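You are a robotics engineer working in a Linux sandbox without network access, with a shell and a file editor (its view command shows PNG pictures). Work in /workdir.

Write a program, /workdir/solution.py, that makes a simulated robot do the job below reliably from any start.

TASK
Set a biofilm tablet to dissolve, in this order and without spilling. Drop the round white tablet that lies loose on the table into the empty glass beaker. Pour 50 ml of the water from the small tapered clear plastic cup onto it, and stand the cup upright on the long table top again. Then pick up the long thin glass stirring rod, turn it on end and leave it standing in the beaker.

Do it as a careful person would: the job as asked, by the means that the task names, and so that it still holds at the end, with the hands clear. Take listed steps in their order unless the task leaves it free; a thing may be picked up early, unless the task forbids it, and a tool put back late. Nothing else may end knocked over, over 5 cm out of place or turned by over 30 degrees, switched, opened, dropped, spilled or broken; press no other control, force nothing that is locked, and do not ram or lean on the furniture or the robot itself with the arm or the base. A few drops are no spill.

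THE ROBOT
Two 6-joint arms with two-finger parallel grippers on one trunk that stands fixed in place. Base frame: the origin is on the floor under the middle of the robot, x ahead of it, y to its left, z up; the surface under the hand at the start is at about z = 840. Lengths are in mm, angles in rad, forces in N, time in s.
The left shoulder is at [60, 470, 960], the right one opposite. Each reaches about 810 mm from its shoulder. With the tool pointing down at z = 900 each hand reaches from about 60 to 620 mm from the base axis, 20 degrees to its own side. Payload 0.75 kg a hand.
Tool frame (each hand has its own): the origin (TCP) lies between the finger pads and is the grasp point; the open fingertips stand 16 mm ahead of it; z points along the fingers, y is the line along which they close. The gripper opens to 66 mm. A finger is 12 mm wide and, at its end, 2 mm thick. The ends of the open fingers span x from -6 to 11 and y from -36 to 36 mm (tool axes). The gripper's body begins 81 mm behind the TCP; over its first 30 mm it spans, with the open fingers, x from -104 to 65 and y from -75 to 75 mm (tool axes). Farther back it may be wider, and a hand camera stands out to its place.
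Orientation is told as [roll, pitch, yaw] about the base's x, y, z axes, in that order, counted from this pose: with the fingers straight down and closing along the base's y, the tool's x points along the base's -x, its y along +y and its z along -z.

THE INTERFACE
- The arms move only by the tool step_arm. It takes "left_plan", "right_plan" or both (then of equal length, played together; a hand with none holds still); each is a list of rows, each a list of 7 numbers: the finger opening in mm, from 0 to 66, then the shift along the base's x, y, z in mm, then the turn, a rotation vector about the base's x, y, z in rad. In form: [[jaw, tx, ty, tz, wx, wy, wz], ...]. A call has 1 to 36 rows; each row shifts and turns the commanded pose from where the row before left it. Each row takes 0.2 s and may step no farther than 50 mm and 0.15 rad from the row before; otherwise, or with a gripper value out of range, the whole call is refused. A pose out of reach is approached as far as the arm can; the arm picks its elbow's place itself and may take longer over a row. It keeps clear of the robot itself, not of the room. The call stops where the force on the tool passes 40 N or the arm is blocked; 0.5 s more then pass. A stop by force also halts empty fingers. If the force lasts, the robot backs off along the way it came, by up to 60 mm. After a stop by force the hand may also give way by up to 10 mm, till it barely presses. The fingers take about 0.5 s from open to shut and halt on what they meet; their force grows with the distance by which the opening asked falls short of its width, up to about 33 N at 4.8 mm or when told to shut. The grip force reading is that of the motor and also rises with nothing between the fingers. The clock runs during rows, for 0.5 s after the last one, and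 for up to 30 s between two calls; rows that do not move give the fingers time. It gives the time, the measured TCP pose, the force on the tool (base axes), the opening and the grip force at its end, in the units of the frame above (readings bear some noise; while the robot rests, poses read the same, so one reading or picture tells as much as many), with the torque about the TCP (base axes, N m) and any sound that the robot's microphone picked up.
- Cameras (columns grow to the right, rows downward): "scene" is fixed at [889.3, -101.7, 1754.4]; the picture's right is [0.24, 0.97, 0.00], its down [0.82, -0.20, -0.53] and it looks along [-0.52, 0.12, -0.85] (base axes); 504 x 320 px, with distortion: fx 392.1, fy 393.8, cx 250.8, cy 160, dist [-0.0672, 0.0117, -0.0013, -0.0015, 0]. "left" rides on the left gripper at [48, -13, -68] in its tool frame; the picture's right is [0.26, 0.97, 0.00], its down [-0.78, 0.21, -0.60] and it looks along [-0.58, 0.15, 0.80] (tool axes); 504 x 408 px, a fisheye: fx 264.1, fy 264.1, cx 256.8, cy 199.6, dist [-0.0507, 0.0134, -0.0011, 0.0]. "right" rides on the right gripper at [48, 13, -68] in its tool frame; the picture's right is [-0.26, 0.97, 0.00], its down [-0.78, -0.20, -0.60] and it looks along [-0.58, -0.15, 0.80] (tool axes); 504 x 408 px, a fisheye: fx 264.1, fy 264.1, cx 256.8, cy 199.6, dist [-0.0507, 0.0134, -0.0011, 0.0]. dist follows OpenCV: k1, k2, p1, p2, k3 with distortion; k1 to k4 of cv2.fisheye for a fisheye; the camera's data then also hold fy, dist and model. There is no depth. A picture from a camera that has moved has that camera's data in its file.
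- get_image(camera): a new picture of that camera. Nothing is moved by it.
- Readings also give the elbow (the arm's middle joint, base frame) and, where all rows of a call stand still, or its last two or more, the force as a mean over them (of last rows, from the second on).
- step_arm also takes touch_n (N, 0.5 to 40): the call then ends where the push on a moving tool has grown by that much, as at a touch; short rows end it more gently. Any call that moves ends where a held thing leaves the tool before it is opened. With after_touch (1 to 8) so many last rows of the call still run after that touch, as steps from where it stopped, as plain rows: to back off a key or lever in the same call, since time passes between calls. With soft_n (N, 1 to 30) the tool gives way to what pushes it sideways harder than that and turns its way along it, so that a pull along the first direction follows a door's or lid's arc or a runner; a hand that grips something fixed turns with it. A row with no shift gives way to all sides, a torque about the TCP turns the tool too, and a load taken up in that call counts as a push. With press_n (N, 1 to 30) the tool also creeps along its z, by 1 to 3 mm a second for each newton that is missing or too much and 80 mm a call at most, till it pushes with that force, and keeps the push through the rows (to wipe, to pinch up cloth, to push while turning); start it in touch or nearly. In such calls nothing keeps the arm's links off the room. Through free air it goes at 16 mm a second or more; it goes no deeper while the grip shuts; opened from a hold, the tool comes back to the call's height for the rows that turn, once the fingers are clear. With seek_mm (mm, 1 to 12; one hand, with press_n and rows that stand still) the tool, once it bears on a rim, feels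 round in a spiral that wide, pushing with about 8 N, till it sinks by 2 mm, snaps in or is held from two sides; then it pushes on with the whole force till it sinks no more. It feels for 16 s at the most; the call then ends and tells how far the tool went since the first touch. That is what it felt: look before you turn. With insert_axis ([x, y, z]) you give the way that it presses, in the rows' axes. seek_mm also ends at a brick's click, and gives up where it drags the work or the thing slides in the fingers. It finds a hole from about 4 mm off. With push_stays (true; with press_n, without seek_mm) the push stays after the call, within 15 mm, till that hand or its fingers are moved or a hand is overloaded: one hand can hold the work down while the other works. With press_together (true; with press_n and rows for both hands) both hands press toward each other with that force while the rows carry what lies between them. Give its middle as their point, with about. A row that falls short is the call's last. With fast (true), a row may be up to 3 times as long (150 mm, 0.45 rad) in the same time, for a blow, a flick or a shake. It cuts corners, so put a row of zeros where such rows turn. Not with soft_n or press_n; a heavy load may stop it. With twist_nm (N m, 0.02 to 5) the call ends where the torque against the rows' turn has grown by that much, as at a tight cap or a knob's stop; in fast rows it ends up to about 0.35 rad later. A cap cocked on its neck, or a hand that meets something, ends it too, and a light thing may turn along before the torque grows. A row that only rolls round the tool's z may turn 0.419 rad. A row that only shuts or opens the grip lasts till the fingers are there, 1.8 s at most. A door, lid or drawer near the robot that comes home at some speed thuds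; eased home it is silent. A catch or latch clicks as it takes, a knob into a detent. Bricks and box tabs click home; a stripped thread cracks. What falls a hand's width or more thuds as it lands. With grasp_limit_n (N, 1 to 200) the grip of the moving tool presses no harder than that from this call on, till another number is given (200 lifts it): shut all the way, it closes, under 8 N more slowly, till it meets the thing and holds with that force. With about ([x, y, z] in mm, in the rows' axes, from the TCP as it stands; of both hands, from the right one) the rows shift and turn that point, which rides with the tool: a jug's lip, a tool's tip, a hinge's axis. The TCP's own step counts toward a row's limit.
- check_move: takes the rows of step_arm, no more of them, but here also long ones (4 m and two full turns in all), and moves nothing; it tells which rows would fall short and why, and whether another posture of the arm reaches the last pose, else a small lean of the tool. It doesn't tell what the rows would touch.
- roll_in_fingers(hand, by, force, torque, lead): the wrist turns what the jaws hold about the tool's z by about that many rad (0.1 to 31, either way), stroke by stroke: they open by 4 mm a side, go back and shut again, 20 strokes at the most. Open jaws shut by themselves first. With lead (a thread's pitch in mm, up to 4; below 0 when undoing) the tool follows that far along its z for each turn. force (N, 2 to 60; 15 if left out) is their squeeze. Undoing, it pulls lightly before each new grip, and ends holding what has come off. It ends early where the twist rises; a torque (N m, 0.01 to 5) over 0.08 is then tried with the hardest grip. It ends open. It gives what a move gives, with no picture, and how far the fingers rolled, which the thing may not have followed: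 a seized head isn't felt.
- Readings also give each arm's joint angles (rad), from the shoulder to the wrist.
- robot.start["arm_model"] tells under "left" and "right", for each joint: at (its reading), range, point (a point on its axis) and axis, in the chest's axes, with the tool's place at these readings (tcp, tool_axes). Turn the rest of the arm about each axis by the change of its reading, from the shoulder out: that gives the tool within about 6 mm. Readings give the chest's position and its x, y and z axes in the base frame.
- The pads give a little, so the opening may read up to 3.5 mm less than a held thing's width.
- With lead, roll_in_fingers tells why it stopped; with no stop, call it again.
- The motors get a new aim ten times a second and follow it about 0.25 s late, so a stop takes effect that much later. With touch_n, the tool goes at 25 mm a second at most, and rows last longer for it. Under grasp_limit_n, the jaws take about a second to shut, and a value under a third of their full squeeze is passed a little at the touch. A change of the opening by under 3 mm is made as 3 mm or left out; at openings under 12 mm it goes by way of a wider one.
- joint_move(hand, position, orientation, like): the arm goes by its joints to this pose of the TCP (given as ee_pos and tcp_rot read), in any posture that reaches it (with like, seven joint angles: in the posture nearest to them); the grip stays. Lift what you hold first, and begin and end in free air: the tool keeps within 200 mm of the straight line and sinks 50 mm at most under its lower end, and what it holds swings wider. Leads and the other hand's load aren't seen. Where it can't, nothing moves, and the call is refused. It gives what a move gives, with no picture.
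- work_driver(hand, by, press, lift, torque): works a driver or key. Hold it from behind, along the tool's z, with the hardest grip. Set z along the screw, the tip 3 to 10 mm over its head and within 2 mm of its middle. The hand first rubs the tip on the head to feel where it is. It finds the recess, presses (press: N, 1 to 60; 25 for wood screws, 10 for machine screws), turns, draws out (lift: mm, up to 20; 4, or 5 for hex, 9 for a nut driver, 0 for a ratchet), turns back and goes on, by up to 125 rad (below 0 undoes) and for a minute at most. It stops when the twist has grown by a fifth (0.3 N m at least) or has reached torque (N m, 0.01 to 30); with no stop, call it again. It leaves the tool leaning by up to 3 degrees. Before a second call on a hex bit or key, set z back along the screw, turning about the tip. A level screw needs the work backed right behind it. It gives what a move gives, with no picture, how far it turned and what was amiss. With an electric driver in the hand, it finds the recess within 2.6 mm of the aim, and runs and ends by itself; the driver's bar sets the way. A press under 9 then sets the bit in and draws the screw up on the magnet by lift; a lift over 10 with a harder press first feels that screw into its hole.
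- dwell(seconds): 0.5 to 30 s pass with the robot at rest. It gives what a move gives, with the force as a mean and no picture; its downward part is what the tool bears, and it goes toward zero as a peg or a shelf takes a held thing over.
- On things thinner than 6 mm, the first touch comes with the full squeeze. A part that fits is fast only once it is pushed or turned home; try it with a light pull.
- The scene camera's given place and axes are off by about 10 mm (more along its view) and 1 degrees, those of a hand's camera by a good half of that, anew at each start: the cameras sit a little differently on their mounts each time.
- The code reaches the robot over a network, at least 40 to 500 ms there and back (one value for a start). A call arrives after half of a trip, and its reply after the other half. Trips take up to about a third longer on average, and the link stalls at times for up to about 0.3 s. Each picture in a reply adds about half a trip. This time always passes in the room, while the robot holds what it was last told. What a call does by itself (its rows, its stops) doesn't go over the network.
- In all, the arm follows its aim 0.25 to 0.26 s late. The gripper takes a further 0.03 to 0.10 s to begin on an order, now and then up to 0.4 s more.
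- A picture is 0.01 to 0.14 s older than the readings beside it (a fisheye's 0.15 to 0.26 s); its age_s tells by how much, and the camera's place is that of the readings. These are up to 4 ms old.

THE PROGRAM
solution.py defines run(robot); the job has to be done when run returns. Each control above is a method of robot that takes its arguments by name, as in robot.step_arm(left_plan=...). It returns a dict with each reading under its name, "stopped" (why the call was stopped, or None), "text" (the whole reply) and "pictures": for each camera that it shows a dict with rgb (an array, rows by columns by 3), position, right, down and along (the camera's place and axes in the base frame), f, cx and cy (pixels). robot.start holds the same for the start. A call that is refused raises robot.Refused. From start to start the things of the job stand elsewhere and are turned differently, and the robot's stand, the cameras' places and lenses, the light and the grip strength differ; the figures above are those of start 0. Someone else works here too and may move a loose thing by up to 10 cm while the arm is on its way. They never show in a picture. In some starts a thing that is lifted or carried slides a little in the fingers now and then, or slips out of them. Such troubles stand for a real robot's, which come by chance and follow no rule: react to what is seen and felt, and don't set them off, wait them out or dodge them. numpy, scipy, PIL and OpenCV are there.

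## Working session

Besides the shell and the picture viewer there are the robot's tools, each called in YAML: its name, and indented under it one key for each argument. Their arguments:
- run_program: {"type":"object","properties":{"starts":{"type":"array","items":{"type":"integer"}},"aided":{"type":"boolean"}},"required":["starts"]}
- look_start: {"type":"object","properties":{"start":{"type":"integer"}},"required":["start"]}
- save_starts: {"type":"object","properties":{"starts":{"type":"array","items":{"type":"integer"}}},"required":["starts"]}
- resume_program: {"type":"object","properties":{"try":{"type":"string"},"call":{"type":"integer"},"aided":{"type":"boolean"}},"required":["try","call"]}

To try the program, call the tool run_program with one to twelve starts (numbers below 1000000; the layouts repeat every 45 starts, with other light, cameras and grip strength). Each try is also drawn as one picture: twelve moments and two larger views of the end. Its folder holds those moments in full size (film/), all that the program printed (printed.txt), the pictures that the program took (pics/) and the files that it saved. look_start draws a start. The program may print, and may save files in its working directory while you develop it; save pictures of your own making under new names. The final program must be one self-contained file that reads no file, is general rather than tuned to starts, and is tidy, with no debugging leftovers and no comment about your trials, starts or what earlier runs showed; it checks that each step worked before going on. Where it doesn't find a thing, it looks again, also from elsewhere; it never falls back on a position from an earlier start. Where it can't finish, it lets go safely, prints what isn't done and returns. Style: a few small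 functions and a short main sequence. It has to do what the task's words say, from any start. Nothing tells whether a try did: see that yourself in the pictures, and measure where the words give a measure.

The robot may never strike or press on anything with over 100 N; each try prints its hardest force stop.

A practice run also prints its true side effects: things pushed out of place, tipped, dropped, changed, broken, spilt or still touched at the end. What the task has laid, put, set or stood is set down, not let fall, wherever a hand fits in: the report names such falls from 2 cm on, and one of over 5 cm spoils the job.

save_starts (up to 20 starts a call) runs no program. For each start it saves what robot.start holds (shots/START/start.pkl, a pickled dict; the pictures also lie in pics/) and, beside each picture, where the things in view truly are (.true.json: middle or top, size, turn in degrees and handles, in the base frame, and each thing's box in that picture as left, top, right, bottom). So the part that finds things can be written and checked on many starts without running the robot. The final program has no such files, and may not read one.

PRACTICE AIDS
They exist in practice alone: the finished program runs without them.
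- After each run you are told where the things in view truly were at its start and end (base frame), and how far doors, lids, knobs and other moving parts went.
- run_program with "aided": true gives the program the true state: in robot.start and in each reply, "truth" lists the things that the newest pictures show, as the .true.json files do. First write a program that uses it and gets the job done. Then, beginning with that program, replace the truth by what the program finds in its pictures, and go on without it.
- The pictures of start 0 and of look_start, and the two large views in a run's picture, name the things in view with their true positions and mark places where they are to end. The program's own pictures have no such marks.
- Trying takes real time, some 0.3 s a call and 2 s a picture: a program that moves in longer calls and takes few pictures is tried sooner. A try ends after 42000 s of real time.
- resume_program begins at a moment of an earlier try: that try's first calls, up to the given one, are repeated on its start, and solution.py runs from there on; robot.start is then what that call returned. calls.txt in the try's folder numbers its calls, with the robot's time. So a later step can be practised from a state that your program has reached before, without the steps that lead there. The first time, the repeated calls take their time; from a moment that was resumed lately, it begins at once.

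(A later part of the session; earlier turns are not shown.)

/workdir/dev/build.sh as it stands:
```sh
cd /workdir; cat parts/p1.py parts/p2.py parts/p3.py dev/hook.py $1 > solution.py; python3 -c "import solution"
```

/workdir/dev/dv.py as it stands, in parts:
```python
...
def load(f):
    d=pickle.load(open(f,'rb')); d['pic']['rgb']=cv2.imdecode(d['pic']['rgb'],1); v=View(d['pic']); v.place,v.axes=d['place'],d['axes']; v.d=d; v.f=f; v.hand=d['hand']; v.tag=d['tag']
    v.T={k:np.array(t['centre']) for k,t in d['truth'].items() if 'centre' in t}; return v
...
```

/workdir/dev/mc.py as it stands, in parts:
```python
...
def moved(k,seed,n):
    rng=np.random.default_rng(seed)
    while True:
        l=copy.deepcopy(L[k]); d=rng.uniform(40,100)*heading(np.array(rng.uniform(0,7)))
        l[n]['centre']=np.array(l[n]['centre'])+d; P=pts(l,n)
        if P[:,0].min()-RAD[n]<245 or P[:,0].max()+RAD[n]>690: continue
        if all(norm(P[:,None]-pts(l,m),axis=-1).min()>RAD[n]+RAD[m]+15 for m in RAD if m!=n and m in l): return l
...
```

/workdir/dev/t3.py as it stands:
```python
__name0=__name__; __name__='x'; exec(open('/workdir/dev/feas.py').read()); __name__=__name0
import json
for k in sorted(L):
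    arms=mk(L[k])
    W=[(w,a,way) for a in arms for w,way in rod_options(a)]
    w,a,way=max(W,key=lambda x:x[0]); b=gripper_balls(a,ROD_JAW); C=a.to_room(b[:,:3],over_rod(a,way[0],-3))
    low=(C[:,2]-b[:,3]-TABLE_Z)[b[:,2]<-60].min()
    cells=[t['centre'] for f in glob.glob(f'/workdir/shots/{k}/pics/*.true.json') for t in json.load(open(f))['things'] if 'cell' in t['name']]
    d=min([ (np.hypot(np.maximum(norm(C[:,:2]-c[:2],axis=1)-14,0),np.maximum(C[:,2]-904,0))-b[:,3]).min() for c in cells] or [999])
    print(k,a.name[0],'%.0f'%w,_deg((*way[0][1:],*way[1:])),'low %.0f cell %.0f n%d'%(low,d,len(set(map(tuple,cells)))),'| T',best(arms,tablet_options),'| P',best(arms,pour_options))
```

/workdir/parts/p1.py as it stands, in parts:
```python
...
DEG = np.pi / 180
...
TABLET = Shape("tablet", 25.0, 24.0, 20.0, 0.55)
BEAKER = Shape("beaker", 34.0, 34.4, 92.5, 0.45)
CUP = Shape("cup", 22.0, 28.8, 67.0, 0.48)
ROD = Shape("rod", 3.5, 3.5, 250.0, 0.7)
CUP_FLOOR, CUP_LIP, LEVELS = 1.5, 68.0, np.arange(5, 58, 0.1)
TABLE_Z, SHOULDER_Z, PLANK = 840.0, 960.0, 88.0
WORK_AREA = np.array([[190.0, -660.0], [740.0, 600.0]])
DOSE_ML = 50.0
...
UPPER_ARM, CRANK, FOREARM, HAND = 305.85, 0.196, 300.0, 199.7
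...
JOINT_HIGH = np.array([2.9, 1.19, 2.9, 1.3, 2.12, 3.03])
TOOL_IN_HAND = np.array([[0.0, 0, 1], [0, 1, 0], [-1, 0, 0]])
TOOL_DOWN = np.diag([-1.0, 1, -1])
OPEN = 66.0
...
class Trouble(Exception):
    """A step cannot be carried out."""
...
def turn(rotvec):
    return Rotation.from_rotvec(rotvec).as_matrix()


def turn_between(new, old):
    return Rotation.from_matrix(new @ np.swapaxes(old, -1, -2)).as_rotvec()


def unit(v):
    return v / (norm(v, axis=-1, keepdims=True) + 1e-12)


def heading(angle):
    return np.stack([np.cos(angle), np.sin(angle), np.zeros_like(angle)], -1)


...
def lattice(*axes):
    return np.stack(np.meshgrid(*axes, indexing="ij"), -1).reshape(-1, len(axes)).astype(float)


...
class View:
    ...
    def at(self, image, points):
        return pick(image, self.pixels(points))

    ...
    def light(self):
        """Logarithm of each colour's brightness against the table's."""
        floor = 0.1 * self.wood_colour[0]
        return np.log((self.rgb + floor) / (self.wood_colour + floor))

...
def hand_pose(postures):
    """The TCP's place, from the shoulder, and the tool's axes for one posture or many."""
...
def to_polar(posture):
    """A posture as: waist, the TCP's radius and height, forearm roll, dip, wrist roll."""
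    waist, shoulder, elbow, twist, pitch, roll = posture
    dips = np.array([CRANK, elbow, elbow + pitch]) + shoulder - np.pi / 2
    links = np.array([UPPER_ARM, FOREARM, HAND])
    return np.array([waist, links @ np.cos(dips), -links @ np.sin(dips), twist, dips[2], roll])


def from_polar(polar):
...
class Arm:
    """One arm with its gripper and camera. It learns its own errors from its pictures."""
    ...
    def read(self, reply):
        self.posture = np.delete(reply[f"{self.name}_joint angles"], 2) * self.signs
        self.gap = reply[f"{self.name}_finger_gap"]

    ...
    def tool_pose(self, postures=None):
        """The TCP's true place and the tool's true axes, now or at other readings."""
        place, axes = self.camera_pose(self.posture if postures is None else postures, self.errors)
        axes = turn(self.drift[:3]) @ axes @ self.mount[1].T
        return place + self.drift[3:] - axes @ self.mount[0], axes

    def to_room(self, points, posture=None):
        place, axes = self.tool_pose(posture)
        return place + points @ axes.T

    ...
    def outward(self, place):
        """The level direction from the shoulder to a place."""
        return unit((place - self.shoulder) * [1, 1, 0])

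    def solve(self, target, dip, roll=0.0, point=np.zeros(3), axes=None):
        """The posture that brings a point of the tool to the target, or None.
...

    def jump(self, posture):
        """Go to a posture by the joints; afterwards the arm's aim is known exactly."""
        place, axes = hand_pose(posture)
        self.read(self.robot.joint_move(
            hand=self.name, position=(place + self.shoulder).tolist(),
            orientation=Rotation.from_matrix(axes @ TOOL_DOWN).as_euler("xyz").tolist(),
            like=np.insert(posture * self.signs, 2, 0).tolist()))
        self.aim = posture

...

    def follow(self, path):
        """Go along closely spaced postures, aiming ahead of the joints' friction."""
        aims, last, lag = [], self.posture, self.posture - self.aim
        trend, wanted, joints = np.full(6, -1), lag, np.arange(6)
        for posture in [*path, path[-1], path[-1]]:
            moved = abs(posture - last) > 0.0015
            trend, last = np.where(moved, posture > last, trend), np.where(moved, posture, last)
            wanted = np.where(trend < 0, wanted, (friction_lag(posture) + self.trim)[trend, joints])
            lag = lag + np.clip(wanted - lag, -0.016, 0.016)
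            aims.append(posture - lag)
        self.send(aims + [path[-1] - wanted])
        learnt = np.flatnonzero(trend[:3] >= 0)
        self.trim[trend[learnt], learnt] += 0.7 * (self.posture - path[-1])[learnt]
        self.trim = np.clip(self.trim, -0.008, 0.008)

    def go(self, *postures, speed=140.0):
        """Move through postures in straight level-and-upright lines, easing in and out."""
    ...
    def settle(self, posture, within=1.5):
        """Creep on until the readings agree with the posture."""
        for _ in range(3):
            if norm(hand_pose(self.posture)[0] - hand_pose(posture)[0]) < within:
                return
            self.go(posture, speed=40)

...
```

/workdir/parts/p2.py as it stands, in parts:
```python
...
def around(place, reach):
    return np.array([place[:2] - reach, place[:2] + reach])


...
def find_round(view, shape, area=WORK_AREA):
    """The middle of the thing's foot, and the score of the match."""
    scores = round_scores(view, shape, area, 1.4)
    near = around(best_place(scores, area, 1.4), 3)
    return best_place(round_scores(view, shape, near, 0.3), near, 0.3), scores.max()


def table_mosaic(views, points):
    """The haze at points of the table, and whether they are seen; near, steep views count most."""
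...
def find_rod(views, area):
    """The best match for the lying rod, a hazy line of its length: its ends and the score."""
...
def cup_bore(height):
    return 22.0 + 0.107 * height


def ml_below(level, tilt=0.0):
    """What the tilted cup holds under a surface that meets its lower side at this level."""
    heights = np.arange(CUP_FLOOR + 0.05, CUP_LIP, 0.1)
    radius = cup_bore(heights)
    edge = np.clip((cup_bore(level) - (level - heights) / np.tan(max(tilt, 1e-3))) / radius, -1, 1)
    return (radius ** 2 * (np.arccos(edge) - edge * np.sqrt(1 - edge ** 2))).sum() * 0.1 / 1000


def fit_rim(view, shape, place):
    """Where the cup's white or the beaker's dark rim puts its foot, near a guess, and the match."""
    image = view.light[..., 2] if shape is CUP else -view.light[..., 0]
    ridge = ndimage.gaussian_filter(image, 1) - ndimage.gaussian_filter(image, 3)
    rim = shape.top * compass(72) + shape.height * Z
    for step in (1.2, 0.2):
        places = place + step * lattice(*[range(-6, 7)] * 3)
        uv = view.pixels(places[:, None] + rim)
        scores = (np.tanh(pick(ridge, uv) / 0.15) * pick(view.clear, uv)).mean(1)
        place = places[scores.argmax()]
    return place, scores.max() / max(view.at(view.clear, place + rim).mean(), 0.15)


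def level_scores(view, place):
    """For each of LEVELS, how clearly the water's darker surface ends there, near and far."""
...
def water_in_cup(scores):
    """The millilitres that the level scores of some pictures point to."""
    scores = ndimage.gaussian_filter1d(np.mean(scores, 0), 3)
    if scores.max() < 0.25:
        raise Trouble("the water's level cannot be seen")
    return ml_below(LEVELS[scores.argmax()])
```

```bash
cd /workdir; cp parts/p3.py dev/p3_old.py; python3 - <<'E'
p=open('parts/p1.py').read()
def rep(a,b):
    global p
    assert a in p, a
    p=p.replace(a,b)
a=p.index("    def jump(self, posture):"); b=p.index("    def follow(self, path):")
p=p[:a]+'''    def arrive(self, reply, aim):
        """Take in the reply to a move, and check that the hand has got there."""
        self.read(reply)
        places, axes = hand_pose(np.array([aim, self.posture]))
        if reply["stopped"] or norm(places[0] - places[1]) > 50 or norm(turn_between(*axes)) > 0.15:
            self.aim = self.posture
            raise Trouble(f"the {self.name} arm stopped: {reply['stopped'] or 'it fell short'}")
        self.aim = aim

    def jump(self, posture):
        """Go to a posture by the joints; afterwards the arm's aim is known exactly."""
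        place, axes = hand_pose(posture)
        self.arrive(self.robot.joint_move(
            hand=self.name, position=(place + self.shoulder).tolist(),
            orientation=Rotation.from_matrix(axes @ TOOL_DOWN).as_euler("xyz").tolist(),
            like=np.insert(posture * self.signs, 2, 0).tolist()), posture)

    def send(self, aims, **options):
        """Play a row for each aim."""
        for first in range(0, len(aims), 36):
            batch = np.array([self.aim, *aims[first:first + 36]])
            places, axes = hand_pose(batch)
            rows = np.c_[np.full(len(batch) - 1, self.jaw), np.diff(places, axis=0),
                         turn_between(axes[1:], axes[:-1])]
            self.arrive(self.robot.step_arm(**{f"{self.name}_plan": rows.tolist()}, **options), batch[-1])

'''+p[b:]
rep('''TOOL_IN_HAND =''','''# With a straighter elbow or a farther wrist than this, friction can read as a blow and stop the arm.
EASY_ELBOW, EASY_REACH = 0.9, 568.0
TOOL_IN_HAND =''')
open('parts/p1.py','w').write(p)

p=open('parts/p2.py').read()
rep('''    """Where the cup's white or the beaker's dark rim puts its foot, near a guess, and the match."""''',
'''    """Where the cup's white or the beaker's dark rim puts its foot, near a guess, and the match.

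    The more of the rim is hidden, the nearer the match lies to an undecided 0.4."""''')
rep("return place, scores.max() / max(view.at(view.clear, place + rim).mean(), 0.15)","return place, (scores.max() + 0.04) / (view.at(view.clear, place + rim).mean() + 0.1)")
open('parts/p2.py','w').write(p)
E
cat > parts/p3.py <<'E'


# ---------------------------------------------------------------- looking about

# Waist (inward), radius, height, dip and roll: at rest, and for the looks over half the table.
HOME = (5, 270, 280, 90, 0)
SURVEY = [(10, 270, 270, 90, 10), (55, 440, 250, 90, 55), (45, 550, 220, 70, 20),
          (20, 450, 260, 85, -40), (38, 420, 190, 55, -55), (30, 380, 180, 50, 60)]
# Heights at which the hand clears the standing things, and a rod that stands in the beaker.
TRAVEL, ALOFT = 170.0, 340.0
# Distance short of a thing, height, dip and roll from which the hand looks at it, best first.
LOOKOUTS = [(back, TRAVEL, dip, 0) for back, dip in
            [(20, 75), (40, 62), (60, 52), (80, 45), (130, 42), (180, 40), (240, 40)]]
OVERHEAD = [(back, ALOFT, 35 - back / 12, 160) for back in range(30, 300, 40)]
MOVED = 12.0


def stance(arm, waist, radius, height, dip, roll):
    return from_polar([arm.side * waist * DEG, radius, height + TABLE_Z - SHOULDER_Z, 0, dip * DEG,
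                       arm.side * roll * DEG])


def shifted(posture, back, up):
    """The posture with the TCP that much higher and nearer, or nearer still to keep it easy."""
    waist, radius, height, twist, dip, roll = to_polar(posture)
    easy = np.sqrt(max(EASY_REACH ** 2 - (height + up + HAND * np.sin(dip)) ** 2, 0)) + HAND * np.cos(dip)
    return from_polar([waist, min(radius - back, easy), height + up, twist, dip, roll])


def raised(posture, height):
    """The posture with the TCP at least that high over the table."""
    if posture is None:
        return None
    return shifted(posture, 0, max(height + TABLE_Z - SHOULDER_Z - to_polar(posture)[2], 0))


def strain(*postures):
    """How far the postures stretch the elbow past what is easy; endless if one is out of reach."""
    return max(np.inf if posture is None else max(EASY_ELBOW - posture[2], 0) for posture in postures)


def go_home(arm):
    home = stance(arm, *HOME)
    if abs(arm.aim - home).max() > 1e-6:
        arm.go(raised(arm.posture, TRAVEL), home)
        arm.jump(home)


def find(views, thing, area=WORK_AREA):
    """A round thing's foot, or the rod's two ends, and the score of the match."""
    if thing is ROD:
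        return find_rod(views, area)
    return max((find_round(view, thing, area) for view in views), key=lambda match: match[1])


def middle(place):
    return np.atleast_2d(place).mean(0)


def note(arm, thing, place):
    """Remember a place; the other arm keeps its own reckoning of it while that agrees."""
    arm.places[thing] = place
    if norm(middle(arm.other.places.get(thing, np.zeros(3))) - middle(place)) > 30:
        arm.other.places[thing] = place


def forget(arm, thing):
    del arm.places[thing], arm.other.places[thing]


def survey(arms, *things, height=TRAVEL):
    """Where one of the things has no known place, look over the table for all that lack one."""
    if all(thing in arms[0].places for thing in things):
        return
    for arm in arms:
        go_home(arm.other)
        for look in SURVEY:
            arm.go(raised(stance(arm, *look), height))
            arm.look()
        go_home(arm)
    for thing in {TABLET, BEAKER, CUP, ROD} - set(arms[0].places):
        matches = [(*find(arm.views[-len(SURVEY):], thing), arm) for arm in arms]
        for place, score, arm in sorted(matches, key=lambda match: match[1]):
            if score > thing.match:
                note(arm, thing, place)
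    for thing in set(things) - set(arms[0].places):
        raise Trouble(f"the {thing.name} is nowhere to be seen")


def spot(arm, thing):
    """How far the newest picture shows a thing off its last place; endless if it is not seen."""
    last = middle(arm.places[thing])
    place, score = find(arm.views[-1:], thing, around(last, 240 if thing is ROD else 125))
    off = norm(middle(place) - last)
    if score < thing.match * (0.55 if off < MOVED else 1):
        return np.inf
    note(arm, thing, place)
    return off


def look_at(arm, thing, aside, lookouts):
    """Take a picture of a thing's place from the best lookout that the arm reaches with ease."""
    go_home(arm.other)
    out = arm.outward(arm.places[thing])
    place = arm.places[thing] + aside * np.cross(Z, out)
    arm.go(min((arm.solve(place - back * out + height * Z, dip * DEG, arm.side * roll * DEG)
                for back, height, dip, roll in lookouts), key=strain))
    arm.look()


def locate(arm, thing, asides=(0, 0, 90, -90), lookouts=LOOKOUTS):
    """Go and see exactly where a thing is; if it is not found from any side, forget its place."""
    for aside in asides:
        look_at(arm, thing, aside, lookouts)
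        if spot(arm, thing) < 30:
            return
    forget(arm, thing)
    raise Trouble(f"the {thing.name} is gone from its place")


def nearest(arms, thing):
    return min(arms, key=lambda arm: norm(arm.places[thing] - arm.shoulder))


# ---------------------------------------------------------------- taking and bringing

# What a hand holds, the opening it was gripped at, and the place and posture for setting it down.
Load = namedtuple("Load", "thing gap place posture")


def gripper_balls(arm, gap):
    """Balls that cover the gripper: x, y, z in the tool frame, and radius."""
    finger = np.array([[2, 2, 8, 6], [3, 5, -8, 9], [5, 8, -26, 14], [8, 9, -50, 20]]) + [0, gap / 2, 0, 0]
    rail = [[0, y, -97, 24] for y in (-55, -28, 0, 28, 55)]
    body = [[42, 0, -98, 26], [-75, 0, -135, 38], [-30, 0, -140, 42], [0, 0, -200, 42]]
    return np.r_[finger, finger * [1, -1, 1, 1], rail, body, [[*arm.mount[0] - 5 * Z, 20]]]


def clearance(arm, postures, gap, things):
    """The least room, up to 20 mm, that the gripper leaves to the table and to standing things."""
    if any(posture is None for posture in postures):
        return -np.inf
    balls = gripper_balls(arm, gap)
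    centres = np.array([arm.to_room(balls[:, :3], posture) for posture in postures])
    room = [np.where(balls[:, 2] < -40, centres[..., 2] - TABLE_Z, np.inf)]
    for thing in set(things) & set(arm.places):
        way = centres - arm.places[thing]
        beyond = [norm(way[..., :2], axis=-1) - thing.top - 2, way[..., 2] - thing.height - 2]
        room.append(norm(np.maximum(beyond, 0), axis=0))
    return min((np.array(room) - balls[:, 3]).min(), 20)


def choose(arms, options, *things):
    """Pick the best arm, let it see where the things are, and pick its best way anew."""
    def best(candidates):
        ways = [(worth, arm, way) for arm in candidates for worth, way in options(arm)]
        if not ways:
            forget(arms[0], BEAKER)
            raise Trouble("no way to the beaker is within reach and free")
        return max(ways, key=lambda way: way[0])[1:]

    arm, _ = best(arms)
    for thing in things:
        locate(arm, thing)
    return best([arm])


def close_in(arm, thing, jaw, aim, heights):
    """Come down to a thing by stations, aiming anew from a picture at each; give the pictures."""
    arm.grip(jaw)
    arm.go(raised(aim(heights[0]), TRAVEL))
    for height in heights:
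        arm.go(aim(height), speed=80)
        arm.look()
        off = spot(arm, thing)
        if off == np.inf:
            forget(arm, thing)
        neighbours = {BEAKER, CUP} & set(arm.places) - {thing}
        if off > MOVED or any(MOVED < spot(arm, other) < np.inf for other in neighbours):
            raise Trouble(f"things are not where they were around the {thing.name}")
    return arm.views[-len(heights):]


def take(arm, thing, posture, width, force):
    """Grip the thing at this posture and lift it."""
    arm.go(posture, speed=50)
    arm.go(posture, speed=40)
    arm.grip(0, force)
    if abs(arm.gap - width) > 4.5:
        raise Trouble(f"the fingers missed the {thing.name}")
    arm.load = Load(thing, arm.gap, arm.places[thing], posture)
    forget(arm, thing)
    carry(arm, raised(posture, TRAVEL), 70)


def holds(arm):
    return arm.load is not None and arm.gap > arm.load.gap / 2


def carry(arm, posture, speed):
    arm.go(posture, speed=speed)
    if not holds(arm):
        raise Trouble(f"the {arm.load.thing.name} has slipped out of the fingers")


def bring(arm, aims, speed, lookouts=LOOKOUTS):
    """Look past the load at the beaker, carry the load over it and ease it down to its goal.

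    If the beaker's rim is missing there, back off and look whether it has been moved."""
    for again in (False, True, True):
        before = arm.places[BEAKER]
        locate(arm, BEAKER, arm.side * np.array([95, 95, -70]), lookouts)
        above, goal = aims()
        carry(arm, above, speed)
        carry(arm, goal, 45)
        arm.settle(goal)
        arm.look()
        place = arm.places[BEAKER]
        if fit_rim(arm.views[-1], BEAKER, place)[1] > 0.33 or (again and norm(place - before) < MOVED):
            return
        carry(arm, above, 45)
    raise Trouble("the beaker does not stay in its place")


def let_go(arm, by=25):
    """Open the fingers and draw them back along their length."""
    arm.grip(min(arm.gap + by, OPEN))
    arm.load, dip = None, to_polar(arm.posture)[4]
    arm.go(shifted(arm.posture, 80 * np.cos(dip), 80 * np.sin(dip)), speed=60)


def set_down(arm):
    """Carry the load to its place on the table, set it down gently and let go."""
    thing, _, place, down = arm.load
    arm.go(raised(arm.posture, ALOFT if thing is ROD else TRAVEL), raised(down, TRAVEL), speed=100)
    arm.go(shifted(down, 0, 15), speed=70)
    arm.go(down, speed=25)
    arm.settle(down)
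    note(arm, thing, place)
    let_go(arm)


def withdraw(arm):
    """Set down what the hand still holds, open it and go home."""
    if holds(arm):
        set_down(arm)
    if arm.jaw == 0:
        let_go(arm)
    go_home(arm)
    if arm.jaw < OPEN:
        arm.grip(OPEN)


# ---------------------------------------------------------------- the tablet

TIPS = np.array([1.5, 0, 8.0])
TABLET_GRIP = 14.0


def tips_over(arm, thing, height, dip, roll=0.0):
    return arm.solve(arm.places[thing] + height * Z, dip, roll, TIPS)


def over_beaker(arm, dip):
    """Postures with the held tablet above the beaker and at its rim."""
    return [tips_over(arm, BEAKER, BEAKER.height + over, dip) for over in (42, 11)]


def tablet_options(arm):
    """Dip and roll with which the arm takes the tablet, the dip at the beaker, and their worth."""
    drops = {dip: over_beaker(arm, dip) for dip in np.arange(90, 10, -5) * DEG}
    drops = {dip: strain(*way) for dip, way in drops.items() if clearance(arm, way, OPEN, [CUP]) > 2}
    leans = [(90, roll) for roll in range(-90, 91, 15)] + [(dip, 0) for dip in range(85, 30, -5)]
    for dip, roll in np.array(leans) * DEG:
        postures = [tips_over(arm, TABLET, height, dip, roll) for height in (TABLET_GRIP, 45, 90)]
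        room = clearance(arm, [*postures, raised(postures[0], 130)], OPEN, (BEAKER, CUP))
        for drop_dip, stretch in drops.items():
            if room > 2 and -DEG < dip - drop_dip < 47 * DEG:
                awkward = abs(roll) / 2 + 25 * (dip - drop_dip) + 100 * max(stretch, strain(*postures))
                yield room + 3 * dip - awkward, (dip, roll, drop_dip)


def tablet_in_beaker(arm):
    """Whether something white lies on the beaker's floor."""
    locate(arm, BEAKER)
    view, face = arm.views[-1], arm.places[BEAKER] + lattice(*[range(-16, 17, 2)] * 2, [TABLET.height])
    return np.mean((view.at(view.pale, face) > 0.75) & (view.at(view.light[..., 0], face) > -0.45)) > 0.35


def drop_tablet(arms):
    """True if the tablet lies in the beaker; else make one try at it."""
    survey(arms, BEAKER)
    if tablet_in_beaker(nearest(arms, BEAKER)):
        return True
    survey(arms, TABLET)
    arm, (dip, roll, drop_dip) = choose(arms, tablet_options, BEAKER, TABLET)
    close_in(arm, TABLET, OPEN, lambda height: tips_over(arm, TABLET, height, dip, roll), (90, 45))
    take(arm, TABLET, tips_over(arm, TABLET, TABLET_GRIP, dip, roll), 2 * TABLET.top + 1, 20)
    bring(arm, lambda: over_beaker(arm, drop_dip), 70)
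    let_go(arm, 10)


# ---------------------------------------------------------------- the water

PADS = np.array([1.5, 0, 3.0])
CUP_GRIP, POUR_HEIGHT = 44.0, 150.0
# Dips of the fingers that hold the cup, best first; the lower ones reach farther.
POUR_DIPS = np.array([40, 35, 45, 30, 26]) * DEG
# What stays in the cup after a brisk pour, beyond what its shape would keep.
CLINGING_ML = 10.0
ROLL = np.eye(6)[5]


def tilt_keeping(ml):
    return brentq(lambda tilt: ml_below(CUP_LIP, tilt) - np.clip(ml, 4, 130), 0, 90 * DEG)


def up_in_tool(dip, roll=0.0):
    return np.array([-np.cos(dip) * np.cos(roll), np.cos(dip) * np.sin(roll), -np.sin(dip)])


def beside_cup(arm, place, dip, lift=0.0):
    """The posture for gripping a cup at this place, or one that much higher and farther back."""
    back = min(lift * 1.25, 70) * arm.outward(place)
    return arm.solve(place - back + (CUP_GRIP + lift) * Z, dip, 0, PADS)


def roll_for(arm, tilt, dip):
    """The wrist roll that tips the held cup so far."""
    return -arm.side * np.arccos(np.clip((np.cos(tilt) - np.sin(dip) ** 2) / np.cos(dip) ** 2, -1, 1))


def pour_posture(arm, tilt, dip):
    """The posture that tips the held cup so far, its lip a little short of the beaker's middle."""
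    roll = roll_for(arm, tilt, dip)
    axis, up = up_in_tool(dip), up_in_tool(dip, roll)
    lip = PADS + (CUP_LIP - CUP_GRIP) * axis + cup_bore(CUP_LIP) * unit(axis * (up @ axis) - up)
    aim = lip + 12 * unit(axis - up * (up @ axis))
    return arm.solve(arm.places[BEAKER] + POUR_HEIGHT * Z, dip, roll, aim - up * (up @ (aim - PADS)))


def cup_room(arm, place, dip):
    return clearance(arm, [beside_cup(arm, place, dip, lift) for lift in (0, 20, 40, 70)], OPEN, [BEAKER])


def pour_options(arm, place=None):
    """Dips with which the arm takes the cup and pours from it; their worth is below 0 at a stretch."""
    place = arm.places[CUP] if place is None else place
    for rank, dip in enumerate(POUR_DIPS):
        room = cup_room(arm, place, dip)
        stretch = strain(beside_cup(arm, place, dip), pour_posture(arm, 70 * DEG, dip))
        if room > 3 and stretch < np.inf:
            yield min(room, 10) - rank - 150 * stretch, dip


def gauge_cup(arm, dip):
    """Come up to the cup, ready to grip it, and tell how many millilitres it holds."""
    views = close_in(arm, CUP, OPEN, lambda lift: beside_cup(arm, arm.places[CUP], dip, lift), (70, 40))
    return water_in_cup([level_scores(view, fit_rim(view, CUP, arm.places[CUP])[0]) for view in views])


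def take_cup(arm, dip):
    take(arm, CUP, beside_cup(arm, arm.places[CUP], dip), 2 * cup_bore(CUP_GRIP), 10)


def is_bare(arm, place):
    """Whether the table is free all round a place."""
    rod = np.linspace(*arm.places.get(ROD, np.zeros((2, 3))), 25)
    points = place + lattice(*[range(-50, 51, 2)] * 2, [0]).reshape(51, 51, 3)
    haze, seen = cv2.split(table_mosaic(arm.views[:len(SURVEY)], points))
    return (norm(rod - place, axis=1).min() > 70 and norm(arm.places[BEAKER] - place) > 130
            and seen.all() and cv2.blur(haze, (7, 7)).max() < 0.3)


def hand_cup_over(giver):
    """Stand the cup where the other arm can take it and pour from it."""
    locate(giver, BEAKER)
    locate(giver, CUP)
    spots = lattice(range(300, 541, 40), range(-160, 161, 40), [TABLE_Z])
    for place, dip in product(sorted(spots, key=lambda spot: norm(spot - [400, 0, TABLE_Z])), POUR_DIPS):
        if (is_bare(giver, place) and min(cup_room(giver, at, dip) for at in (giver.places[CUP], place)) > 3
                and any(pour_options(giver.other, place))):
            gauge_cup(giver, dip)
            take_cup(giver, dip)
            giver.load = giver.load._replace(place=place, posture=beside_cup(giver, place, dip))
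            return set_down(giver)
    raise Trouble("the cup cannot be brought to the beaker")


def tip_cup(arm, dip, content, keep):
    """Pour briskly, so that no water runs down the cup's wall, by rolling the wrist alone."""
    ready, peak = tilt_keeping(content) - 12 * DEG, tilt_keeping(keep - CLINGING_ML)
    swing = roll_for(arm, peak, dip) - roll_for(arm, ready, dip)

    def poised():
        posture = pour_posture(arm, peak, dip)
        return (None, None) if posture is None else (posture * (1 - ROLL), posture - swing * ROLL)

    bring(arm, poised, 70, LOOKOUTS[3:])
    strokes = np.linspace(0, swing, max(3, int(abs(swing) / 0.4) + 1) + 1)
    arm.send(arm.aim + np.outer(np.r_[strokes[1:], [swing] * 7, strokes[-2::-1]], ROLL))
    carry(arm, arm.posture * (1 - ROLL), 100)


def pour_water(arms, gauged):
    """True if the cup stands and holds a dose less than at first; else make one try at it."""
    survey(arms, BEAKER, CUP)
    near = nearest(arms, BEAKER)
    if not any(pour_options(near)) and all(worth < 0 for worth, _ in pour_options(near.other)):
        return hand_cup_over(near.other)
    arm, dip = choose(arms, pour_options, BEAKER, CUP)
    gauged.append(gauge_cup(arm, dip))
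    keep = max(gauged[0] - DOSE_ML, 0)
    if gauged[-1] < keep + 4:
        print(f"Poured {gauged[0] - gauged[-1]:.0f} ml.")
        return True
    take_cup(arm, dip)
    tip_cup(arm, dip, gauged[-1], keep)
    set_down(arm)


# ---------------------------------------------------------------- the rod

PINCH = np.array([6.5, 0, 16.0])
ROD_JAW = 32.0
# Toward which side the rod's foot lies, how far from it the grip is, and how the fingers lean
# toward the foot and across the rod.
RodGrip = namedtuple("RodGrip", "toward reach pitch tilt")


def over_rod(arm, grip, height):
    top, foot = sorted(arm.places[ROD], key=lambda end: end @ grip.toward)
    way = unit(foot - top)
    place, out = foot - grip.reach * way, arm.outward(middle(arm.places[ROD]))
    axes = turn(way * grip.tilt) @ turn(np.cross(way, Z) * grip.pitch) @ np.c_[-way, np.cross(Z, way), -Z]
    roll = np.arctan2(np.cross(way, out)[2], way @ out)
    return arm.solve(place + height * Z, np.arccos(axes[:, 2] @ out), roll, PINCH, axes)


def rod_on_end(arm, grip, dip, roll):
    """Postures with the rod's foot above the beaker, and on the tablet with the rod near the rim."""
    up = np.array([np.cos(grip.pitch), 0, -np.sin(grip.pitch)])
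    foot = PINCH + ROD.top * up_in_tool(90 * DEG - grip.pitch) - grip.reach * up
    above = arm.solve(arm.places[BEAKER] + 125 * Z, dip, roll, foot)
    if above is None:
        return None, None
    lean = arm.tool_pose(above)[1] @ up * [1, 1, 0]
    return above, arm.solve(arm.places[BEAKER] + 22 * Z + 16 * unit(lean) - 74 * lean, dip, roll, foot)


def rod_options(arm):
    """Ways to take the rod and to hold it on end in the beaker, and their worth."""
    along = unit(np.diff(arm.places[ROD], axis=0)[0])
    pitches, tilts = np.array([12, 0, 25, 35]) * DEG, np.array([0, 15, -15]) * DEG
    for grip in map(RodGrip._make, product((along, -along), (185, 160), pitches, tilts)):
        postures = [over_rod(arm, grip, height) for height in (0, 40, 130)]
        room = clearance(arm, postures, ROD_JAW, (BEAKER, CUP))
        if room < 3:
            continue
        awkward = (10 * abs(grip.pitch - pitches[0]) + 25 * abs(grip.tilt) + 0.1 * (185 - grip.reach)
                   + 4 * abs(postures[0][3]) + 60 * strain(*postures))
        for lean, roll in lattice((0, 8, 16), (172, -172, 164)) * DEG:
            hold = (grip, grip.pitch - lean, arm.side * roll)
            held = rod_on_end(arm, *hold)
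            least = min(room, clearance(arm, held, OPEN, (BEAKER, CUP)))
            if least > 3:
                yield least - awkward - 20 * np.hypot(lean, np.pi - abs(roll)) - 60 * strain(*held), hold
                if strain(*held) == 0:
                    break


def leaning_rod_score(views, place):
    """How clearly some straight hazy line rises out of the beaker in all of the pictures."""
    angle, lean, skew = lattice(range(0, 360, 3), range(0, 46, 3), range(-18, 19, 6)).T[..., None] * DEG
    up = heading(angle + skew) * np.sin(lean)[..., None] + Z * np.cos(lean)[..., None]
    points = place + 29 * heading(angle) + BEAKER.height * Z + up * np.arange(15, 140, 6.0)[:, None]
    total = seen = 0
    for view in views:
        across = 8 * unit(np.cross(up, view.place - points))
        sides = np.maximum(view.at(view.haze, points + across), view.at(view.haze, points - across))
        bare = (sides < 0.17) * view.at(view.clear, points)
        total += (np.clip((view.at(view.haze, points) - sides) / 0.05, -1, 1) * bare).sum(1)
        seen += bare.sum(1)
    return (total / (seen + 10)).max()


def rod_in_beaker(arm):
    """Whether the rod is seen to stand in the beaker, from high above it."""
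    for aside in (-50, 50):
        look_at(arm, BEAKER, aside, OVERHEAD)
    return leaning_rod_score(arm.views[-2:], arm.places[BEAKER]) > 0.52


def stand_rod(arms):
    """True if the rod stands in the beaker; else make one try at it."""
    survey(arms, BEAKER, height=ALOFT)
    if ROD not in arms[0].places and rod_in_beaker(nearest(arms, BEAKER)):
        return True
    survey(arms, ROD, height=ALOFT)
    arm, hold = choose(arms, rod_options, BEAKER)
    close_in(arm, ROD, ROD_JAW, lambda height: over_rod(arm, hold[0], height), (130, 65))
    take(arm, ROD, over_rod(arm, hold[0], -3), 2 * ROD.top - 1, 25)
    bring(arm, lambda: rod_on_end(arm, *hold), 140)
    let_go(arm, OPEN)
    arm.go(raised(arm.posture, ALOFT), raised(shifted(arm.posture, 140, 0), ALOFT), speed=100)


# ---------------------------------------------------------------- the job

ATTEMPTS = 10


def achieve(step, arms):
    """Repeat a step, each time from empty hands at rest, until it sees its work done."""
    for _ in range(ATTEMPTS):
        try:
            for arm in arms:
                withdraw(arm)
            if step(arms):
                return True
        except (Trouble, arms[0].robot.Refused) as trouble:
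            print(f"Trouble: {trouble}.")
    return False


def run(robot):
    arms = left, right = Arm(robot, "left"), Arm(robot, "right")
    left.other, right.other = right, left
    steps = [("drop the tablet into the beaker", drop_tablet),
             ("pour 50 ml of water and stand the cup back", partial(pour_water, gauged=[])),
             ("stand the rod in the beaker", stand_rod)]
    while steps and achieve(steps[0][1], arms):
        del steps[0]
    undone = [name for name, _ in steps]
    if not achieve(lambda _: True, arms):
        undone.append("take the hands away")
    print(f"Not done: {'; '.join(undone)}." if undone else "Done.")
E
sh dev/build.sh dev/none.py; sed -i "s/'| P',best(arms,pour_options))/'| P',best(arms,pour_options),'e%.0f %.0f'%(over_rod(a,way[0],130)[2]\/DEG,rod_on_end(a,*way)[0][2]\/DEG))/; s/'low %.0f cell %.0f n%d'%(low,d,len(set(map(tuple,cells))))/'c%.0f'%d/" dev/t3.py; time python3 dev/t3.py | sed 's/\.0//g; s/, /,/g'
```

```text
0 r 13 [185,12,0,-4,172] c169 | T l 23.4 [65,0,65] n167 | P l 10 40 n5 e91 59
1 r 16 [185,12,0,12,172] c106 | T l 22.9 [55,0,55] n139 | P l 10 40 n5 e59 79
2 r 16 [185,12,0,12,172] c999 | T r 22.9 [55,0,55] n112 | P l  6 26 n3 e67 82
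3 r 17 [185,12,0,12,172] c79 | T l 23.4 [65,0,65] n239 | P l 10 40 n5 e85 64
4 r 17 [185,12,0,12,172] c213 | T l 21 [45,0,45] n110 | P l  9 35 n4 e83 57
5 r 16 [185,12,0,4,172] c151 | T l 24.5 [85,0,85] n245 | P l 10 40 n5 e98 57
6 r 17 [185,12,0,12,172] c999 | T r 21 [45,0,45] n86 | P NONE e64 73
7 r 16 [185,12,0,12,172] c67 | T r 22.6 [50,0,50] n142 | P l  7 30 n4 e62 75
8 r 16 [185,12,0,12,172] c133 | T r 22.6 [50,0,50] n74 | P r 10 40 n5 e95 91
9 r 17 [185,12,0,12,172] c999 | T l 23.1 [60,0,60] n132 | P l 10 40 n5 e100 68
10 r 17 [185,12,0,12,172] c135 | T r 23.4 [65,0,65] n183 | P r 10 40 n5 e110 95
11 r 17 [185,12,0,12,172] c999 | T r 22.6 [50,0,50] n153 | P l -27.9 26 n1 e77 75
12 r 16 [185,12,0,12,172] c999 | T r 23.1 [60,0,60] n207 | P r 10 40 n7 e77 90
13 r 17 [185,12,0,12,172] c178 | T l 16.6 [45,0,35] n119 | P l  7 30 n3 e106 52
14 r 17 [185,12,0,12,172] c999 | T l 24.5 [85,0,85] n214 | P l 10 40 n5 e85 70
15 r 16 [185,12,0,12,172] c27 | T r 23.7 [70,0,70] n147 | P l  7 30 n3 e88 99
16 r 16 [185,12,0,12,172] c166 | T l 23.7 [70,0,70] n194 | P l 10 40 n5 e69 71
17 r 15 [185,12,0,12,-172] c999 | T l 21 [45,0,45] n132 | P l  9 35 n4 e71 51
18 r 17 [185,12,0,12,172] c999 | T r 23.4 [65,0,65] n131 | P r 10 40 n8 e95 110
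19 r 17 [185,12,0,12,172] c68 | T r 23.1 [60,0,60] n95 | P l -10.4 26 n2 e75 104
20 r 17 [185,12,0,12,172] c145 | T l 23.4 [65,0,65] n187 | P l 10 40 n7 e124 113
21 r 16 [185,12,0,12,172] c199 | T l 22.9 [55,0,55] n201 | P l 10 40 n5 e101 79
22 r 16 [185,12,0,12,172] c999 | T r 21 [45,0,45] n74 | P NONE e68 72
23 r 17 [185,12,0,12,172] c184 | T l 22.9 [55,0,55] n150 | P l 10 40 n5 e103 69
24 r 17 [185,12,0,12,172] c999 | T l 23.7 [70,0,70] n233 | P l 10 40 n5 e88 62
25 l 13 [185,35,0,35,-172] c254 | T l 24.2 [80,0,80] n212 | P l 10 40 n5 e65 85
26 r 17 [185,12,0,12,172] c83 | T r 24.2 [80,0,80] n267 | P l  9 35 n4 e97 107
27 r 17 [185,12,0,12,172] c62 | T l 14.4 [45,0,30] n50 | P l  3.2 26 n2 e64 89
28 r 16 [185,12,0,12,172] c121 | T l 23.4 [65,0,65] n201 | P l 10 40 n5 e55 67
29 r 17 [185,12,0,12,172] c999 | T r 24.7 [90,0,90] n225 | P r 10 40 n5 e108 118
30 l 16 [185,12,0,12,-172] c300 | T l 16.6 [45,0,35] n50 | P l  6 26 n2 e68 57
31 r 17 [185,12,0,12,172] c999 | T r 21 [45,0,45] n84 | P l -2.3 26 n2 e58 71
32 l 17 [185,12,0,12,-172] c999 | T l 23.9 [75,0,75] n187 | P l 10 40 n5 e72 102
33 r 17 [185,12,0,12,172] c999 | T l 22.6 [50,0,50] n135 | P l 10 40 n5 e61 67
34 r 16 [185,12,0,12,172] c100 | T r 22.6 [50,0,50] n172 | P r 10 40 n8 e103 75
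35 r 17 [185,12,0,12,172] c210 | T r 19.5 [45,0,45] n70 | P r  9 35 n5 e80 68
36 r 16 [185,12,0,12,172] c79 | T r 24.6 [90,15,90] n195 | P r 10 40 n6 e98 115
37 r 16 [185,12,0,4,172] c228 | T l 23.9 [75,0,75] n187 | P l 10 40 n5 e104 57
38 r 16 [185,12,0,12,172] c114 | T r 24.5 [85,0,85] n238 | P r  9 35 n5 e84 109
39 r 17 [185,12,0,12,172] c25 | T l 23.9 [75,0,75] n198 | P l 10 40 n5 e72 94
40 r 17 [185,12,0,12,172] c999 | T r 23.4 [65,0,65] n72 | P r 10 40 n5 e89 91
41 r 17 [185,12,0,12,172] c999 | T l 24.2 [80,0,80] n186 | P l 10 40 n5 e65 58
42 l 5 [185,25,0,25,-172] c200 | T l 24.5 [85,0,85] n225 | P l 10 40 n5 e61 98
43 r 8 [185,0,15,0,172] c999 | T l 23.4 [65,0,65] n317 | P l 10 40 n5 e58 94
44 r 17 [185,12,0,12,172] c160 | T r 23.1 [60,0,60] n64 | P NONE e67 88
real	0m34.183s
user	0m33.765s
sys	0m0.060s
```

run_program:
  starts: [6,2,27,25,42,43,9,13]

```text
start 6: the program ran to its end; ended at 566 s after 192 calls; force stops 0; side effects: none; picture: runs/029_start6/film.png
truly, at the start (base frame, mm): pool tablet middle [401.0, 38.0, 850.0], turned -135.0 degrees; lab beaker middle [604.0, -68.0, 887.0], turned -34.0 degrees; dosing cup middle [585.0, 131.0, 874.0], turned 34.0 degrees; patio table top [590.0, -350.0, 840.0], turned -90.0 degrees; stirring rod middle [459.0, -391.0, 843.0], turned -19.0 degrees; cleaning cloth middle [703.0, 433.0, 843.0], its own corners [[610.0, 530.0, 843.0], [604.0, 346.0, 843.0], [790.0, 339.0, 843.0], [795.0, 523.0, 843.0]], 100% lying open
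truly, at the end (base frame, mm): lab beaker middle [604.0, -69.0, 887.0], turned -34.0 degrees; dosing cup middle [386.0, -81.0, 874.0], turned 8.0 degrees; patio table top [590.0, -350.0, 840.0], turned -90.0 degrees; stirring rod middle [579.0, -104.0, 956.0], turned 54.0 degrees; sample cell middle [550.0, -462.0, 872.0], turned -90.0 degrees; sample cell middle [562.0, -500.0, 872.0], turned -90.0 degrees; sample cell middle [574.0, -538.0, 872.0], turned -90.0 degrees; grout brush middle [314.0, -759.0, 848.0], turned -90.0 degrees
Poured 51 ml.
Trouble: the fingers missed the rod.
Trouble: things are not where they were around the rod.
Done.

start 2: the program ran to its end; ended at 1291 s after 437 calls; force stops 0; side effects: none; picture: runs/029_start2/film.png
truly, at the start (base frame, mm): pool tablet middle [287.0, 109.0, 850.0], turned -71.0 degrees; lab beaker middle [554.0, -50.0, 887.0], turned 115.0 degrees; dosing cup middle [442.0, 266.0, 874.0], turned -172.0 degrees; patio table top [590.0, -200.0, 840.0], turned -90.0 degrees; stirring rod middle [356.0, -146.0, 843.0], turned -66.0 degrees
truly, at the end (base frame, mm): pool tablet middle [564.0, -42.0, 854.0], turned -101.0 degrees; lab beaker middle [561.0, -45.0, 887.0], turned 118.0 degrees; dosing cup middle [442.0, 266.0, 874.0], turned -172.0 degrees; patio table top [590.0, -200.0, 840.0], turned -90.0 degrees; stirring rod middle [356.0, -146.0, 843.0], turned -66.0 degrees; grout brush middle [314.0, -609.0, 848.0], turned -90.0 degrees; sample cell middle [550.0, -366.0, 872.0], turned -90.0 degrees; sample cell middle [562.0, -404.0, 872.0], turned -90.0 degrees; sample cell middle [574.0, -442.0, 872.0], turned -90.0 degrees; power key middle [560.0, -632.0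, 878.0], slid to -0.0 (shut 0.0, open 2.0); zero key middle [560.0, -660.0, 878.0], slid to -0.0 (shut 0.0, open 2.0); biofilm spray trigger middle [560.0, -773.0, 1065.0], turned to -0.0 degrees (shut 0.0, open 20.0); read key middle [560.0, -688.0, 878.0], slid to -0.0 (shut 0.0, open 2.0); turbidity meter middle [610.0, -660.0, 858.0], turned -90.0 degrees; meter hood middle [657.0, -660.0, 904.0], turned to -0.0 degrees (shut 0.0, open 105.0)
truly, parts that move: power key slides from 0 (shut) to 2 (open) mm: -0 at the start, -0 to -0 on the way, -0 at the end; zero key slides from 0 (shut) to 2 (open) mm: -0 at the start, -0 to -0 on the way, -0 at the end; biofilm spray trigger turns from 0 (shut) to 20 (open) degrees: -0 at the start, -0 to -0 on the way, -0 at the end; read key slides from 0 (shut) to 2 (open) mm: -0 at the start, -0 to -0 on the way, -0 at the end; meter hood turns from 0 (shut) to 105 (open) degrees: -0 at the start, -0 to -0 on the way, -0 at the end
Trouble: things are not where they were around the cup.
Trouble: things are not where they were around the cup.
Trouble: things are not where they were around the cup.
Trouble: things are not where they were around the cup.
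Trouble: things are not where they were around the cup.
Trouble: things are not where they were around the cup.
Trouble: things are not where they were around the cup.
Trouble: things are not where they were around the cup.
Trouble: things are not where they were around the cup.
Trouble: things are not where they were around the cup.
Not done: pour 50 ml of water and stand the cup back; stand the rod in the beaker.

start 27: the program ran to its end; ended at 958 s after 294 calls; force stops 0; side effects: none; picture: runs/029_start27/film.png
truly, at the start (base frame, mm): pool tablet middle [468.0, 172.0, 850.0], turned -124.0 degrees; lab beaker middle [540.0, -75.0, 887.0], turned -34.0 degrees; dosing cup middle [600.0, 181.0, 874.0], turned 154.0 degrees; patio table top [640.0, -350.0, 840.0], turned -90.0 degrees; stirring rod middle [418.0, -283.0, 843.0], turned 4.0 degrees; sample cell middle [600.0, -359.0, 872.0], turned -90.0 degrees
truly, at the end (base frame, mm): lab beaker middle [541.0, -75.0, 887.0], turned -34.0 degrees; dosing cup middle [387.0, -3.0, 874.0], turned 126.0 degrees; patio table top [640.0, -350.0, 840.0], turned -90.0 degrees; stirring rod middle [418.0, -283.0, 843.0], turned 4.0 degrees; sample cell middle [600.0, -359.0, 872.0], turned -90.0 degrees; sample cell middle [612.0, -397.0, 872.0], turned -90.0 degrees; sample cell middle [624.0, -435.0, 872.0], turned -90.0 degrees; grout brush middle [364.0, -759.0, 848.0], turned -90.0 degrees
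Trouble: things are not where they were around the tablet.
Poured 50 ml.
Trouble: things are not where they were around the rod.
Trouble: things are not where they were around the rod.
Trouble: things are not where they were around the rod.
Trouble: things are not where they were around the rod.
Trouble: things are not where they were around the rod.
Trouble: things are not where they were around the rod.
Trouble: things are not where they were around the rod.
Trouble: things are not where they were around the rod.
Trouble: things are not where they were around the rod.
Trouble: things are not where they were around the rod.
Not done: stand the rod in the beaker.

start 25: the simulator could not run this start; take another

start 42: the simulator could not run this start; take another

start 43: the simulator could not run this start; take another

start 9: the simulator could not run this start; take another

start 13: the program ran to its end; ended at 1219 s after 437 calls; force stops 0; side effects: none; picture: runs/029_start13/film.png
truly, at the start (base frame, mm): pool tablet middle [416.0, 34.0, 850.0], turned 102.0 degrees; lab beaker middle [606.0, 14.0, 887.0], turned 41.0 degrees; dosing cup middle [478.0, 280.0, 874.0], turned -173.0 degrees; patio table top [590.0, -400.0, 840.0], turned -90.0 degrees; stirring rod middle [350.0, -140.0, 843.0], turned -117.0 degrees; sample cell middle [550.0, -333.0, 872.0], turned -90.0 degrees
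truly, at the end (base frame, mm): pool tablet middle [608.0, 12.0, 854.0], turned 113.0 degrees; lab beaker middle [605.0, 13.0, 887.0], turned 41.0 degrees; dosing cup middle [478.0, 280.0, 874.0], turned -173.0 degrees; patio table top [590.0, -400.0, 840.0], turned -90.0 degrees; stirring rod middle [350.0, -140.0, 843.0], turned -117.0 degrees; sample cell middle [562.0, -371.0, 872.0], turned -90.0 degrees; sample cell middle [574.0, -409.0, 872.0], turned -90.0 degrees; sample cell middle [550.0, -333.0, 872.0], turned -90.0 degrees; grout brush middle [314.0, -809.0, 848.0], turned -90.0 degrees
Trouble: things are not where they were around the cup.
Trouble: things are not where they were around the cup.
Trouble: things are not where they were around the cup.
Trouble: things are not where they were around the cup.
Trouble: things are not where they were around the cup.
Trouble: things are not where they were around the cup.
Trouble: things are not where they were around the cup.
Trouble: things are not where they were around the cup.
Trouble: things are not where they were around the cup.
Trouble: things are not where they were around the cup.
Not done: pour 50 ml of water and stand the cup back; stand the rod in the beaker.
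```

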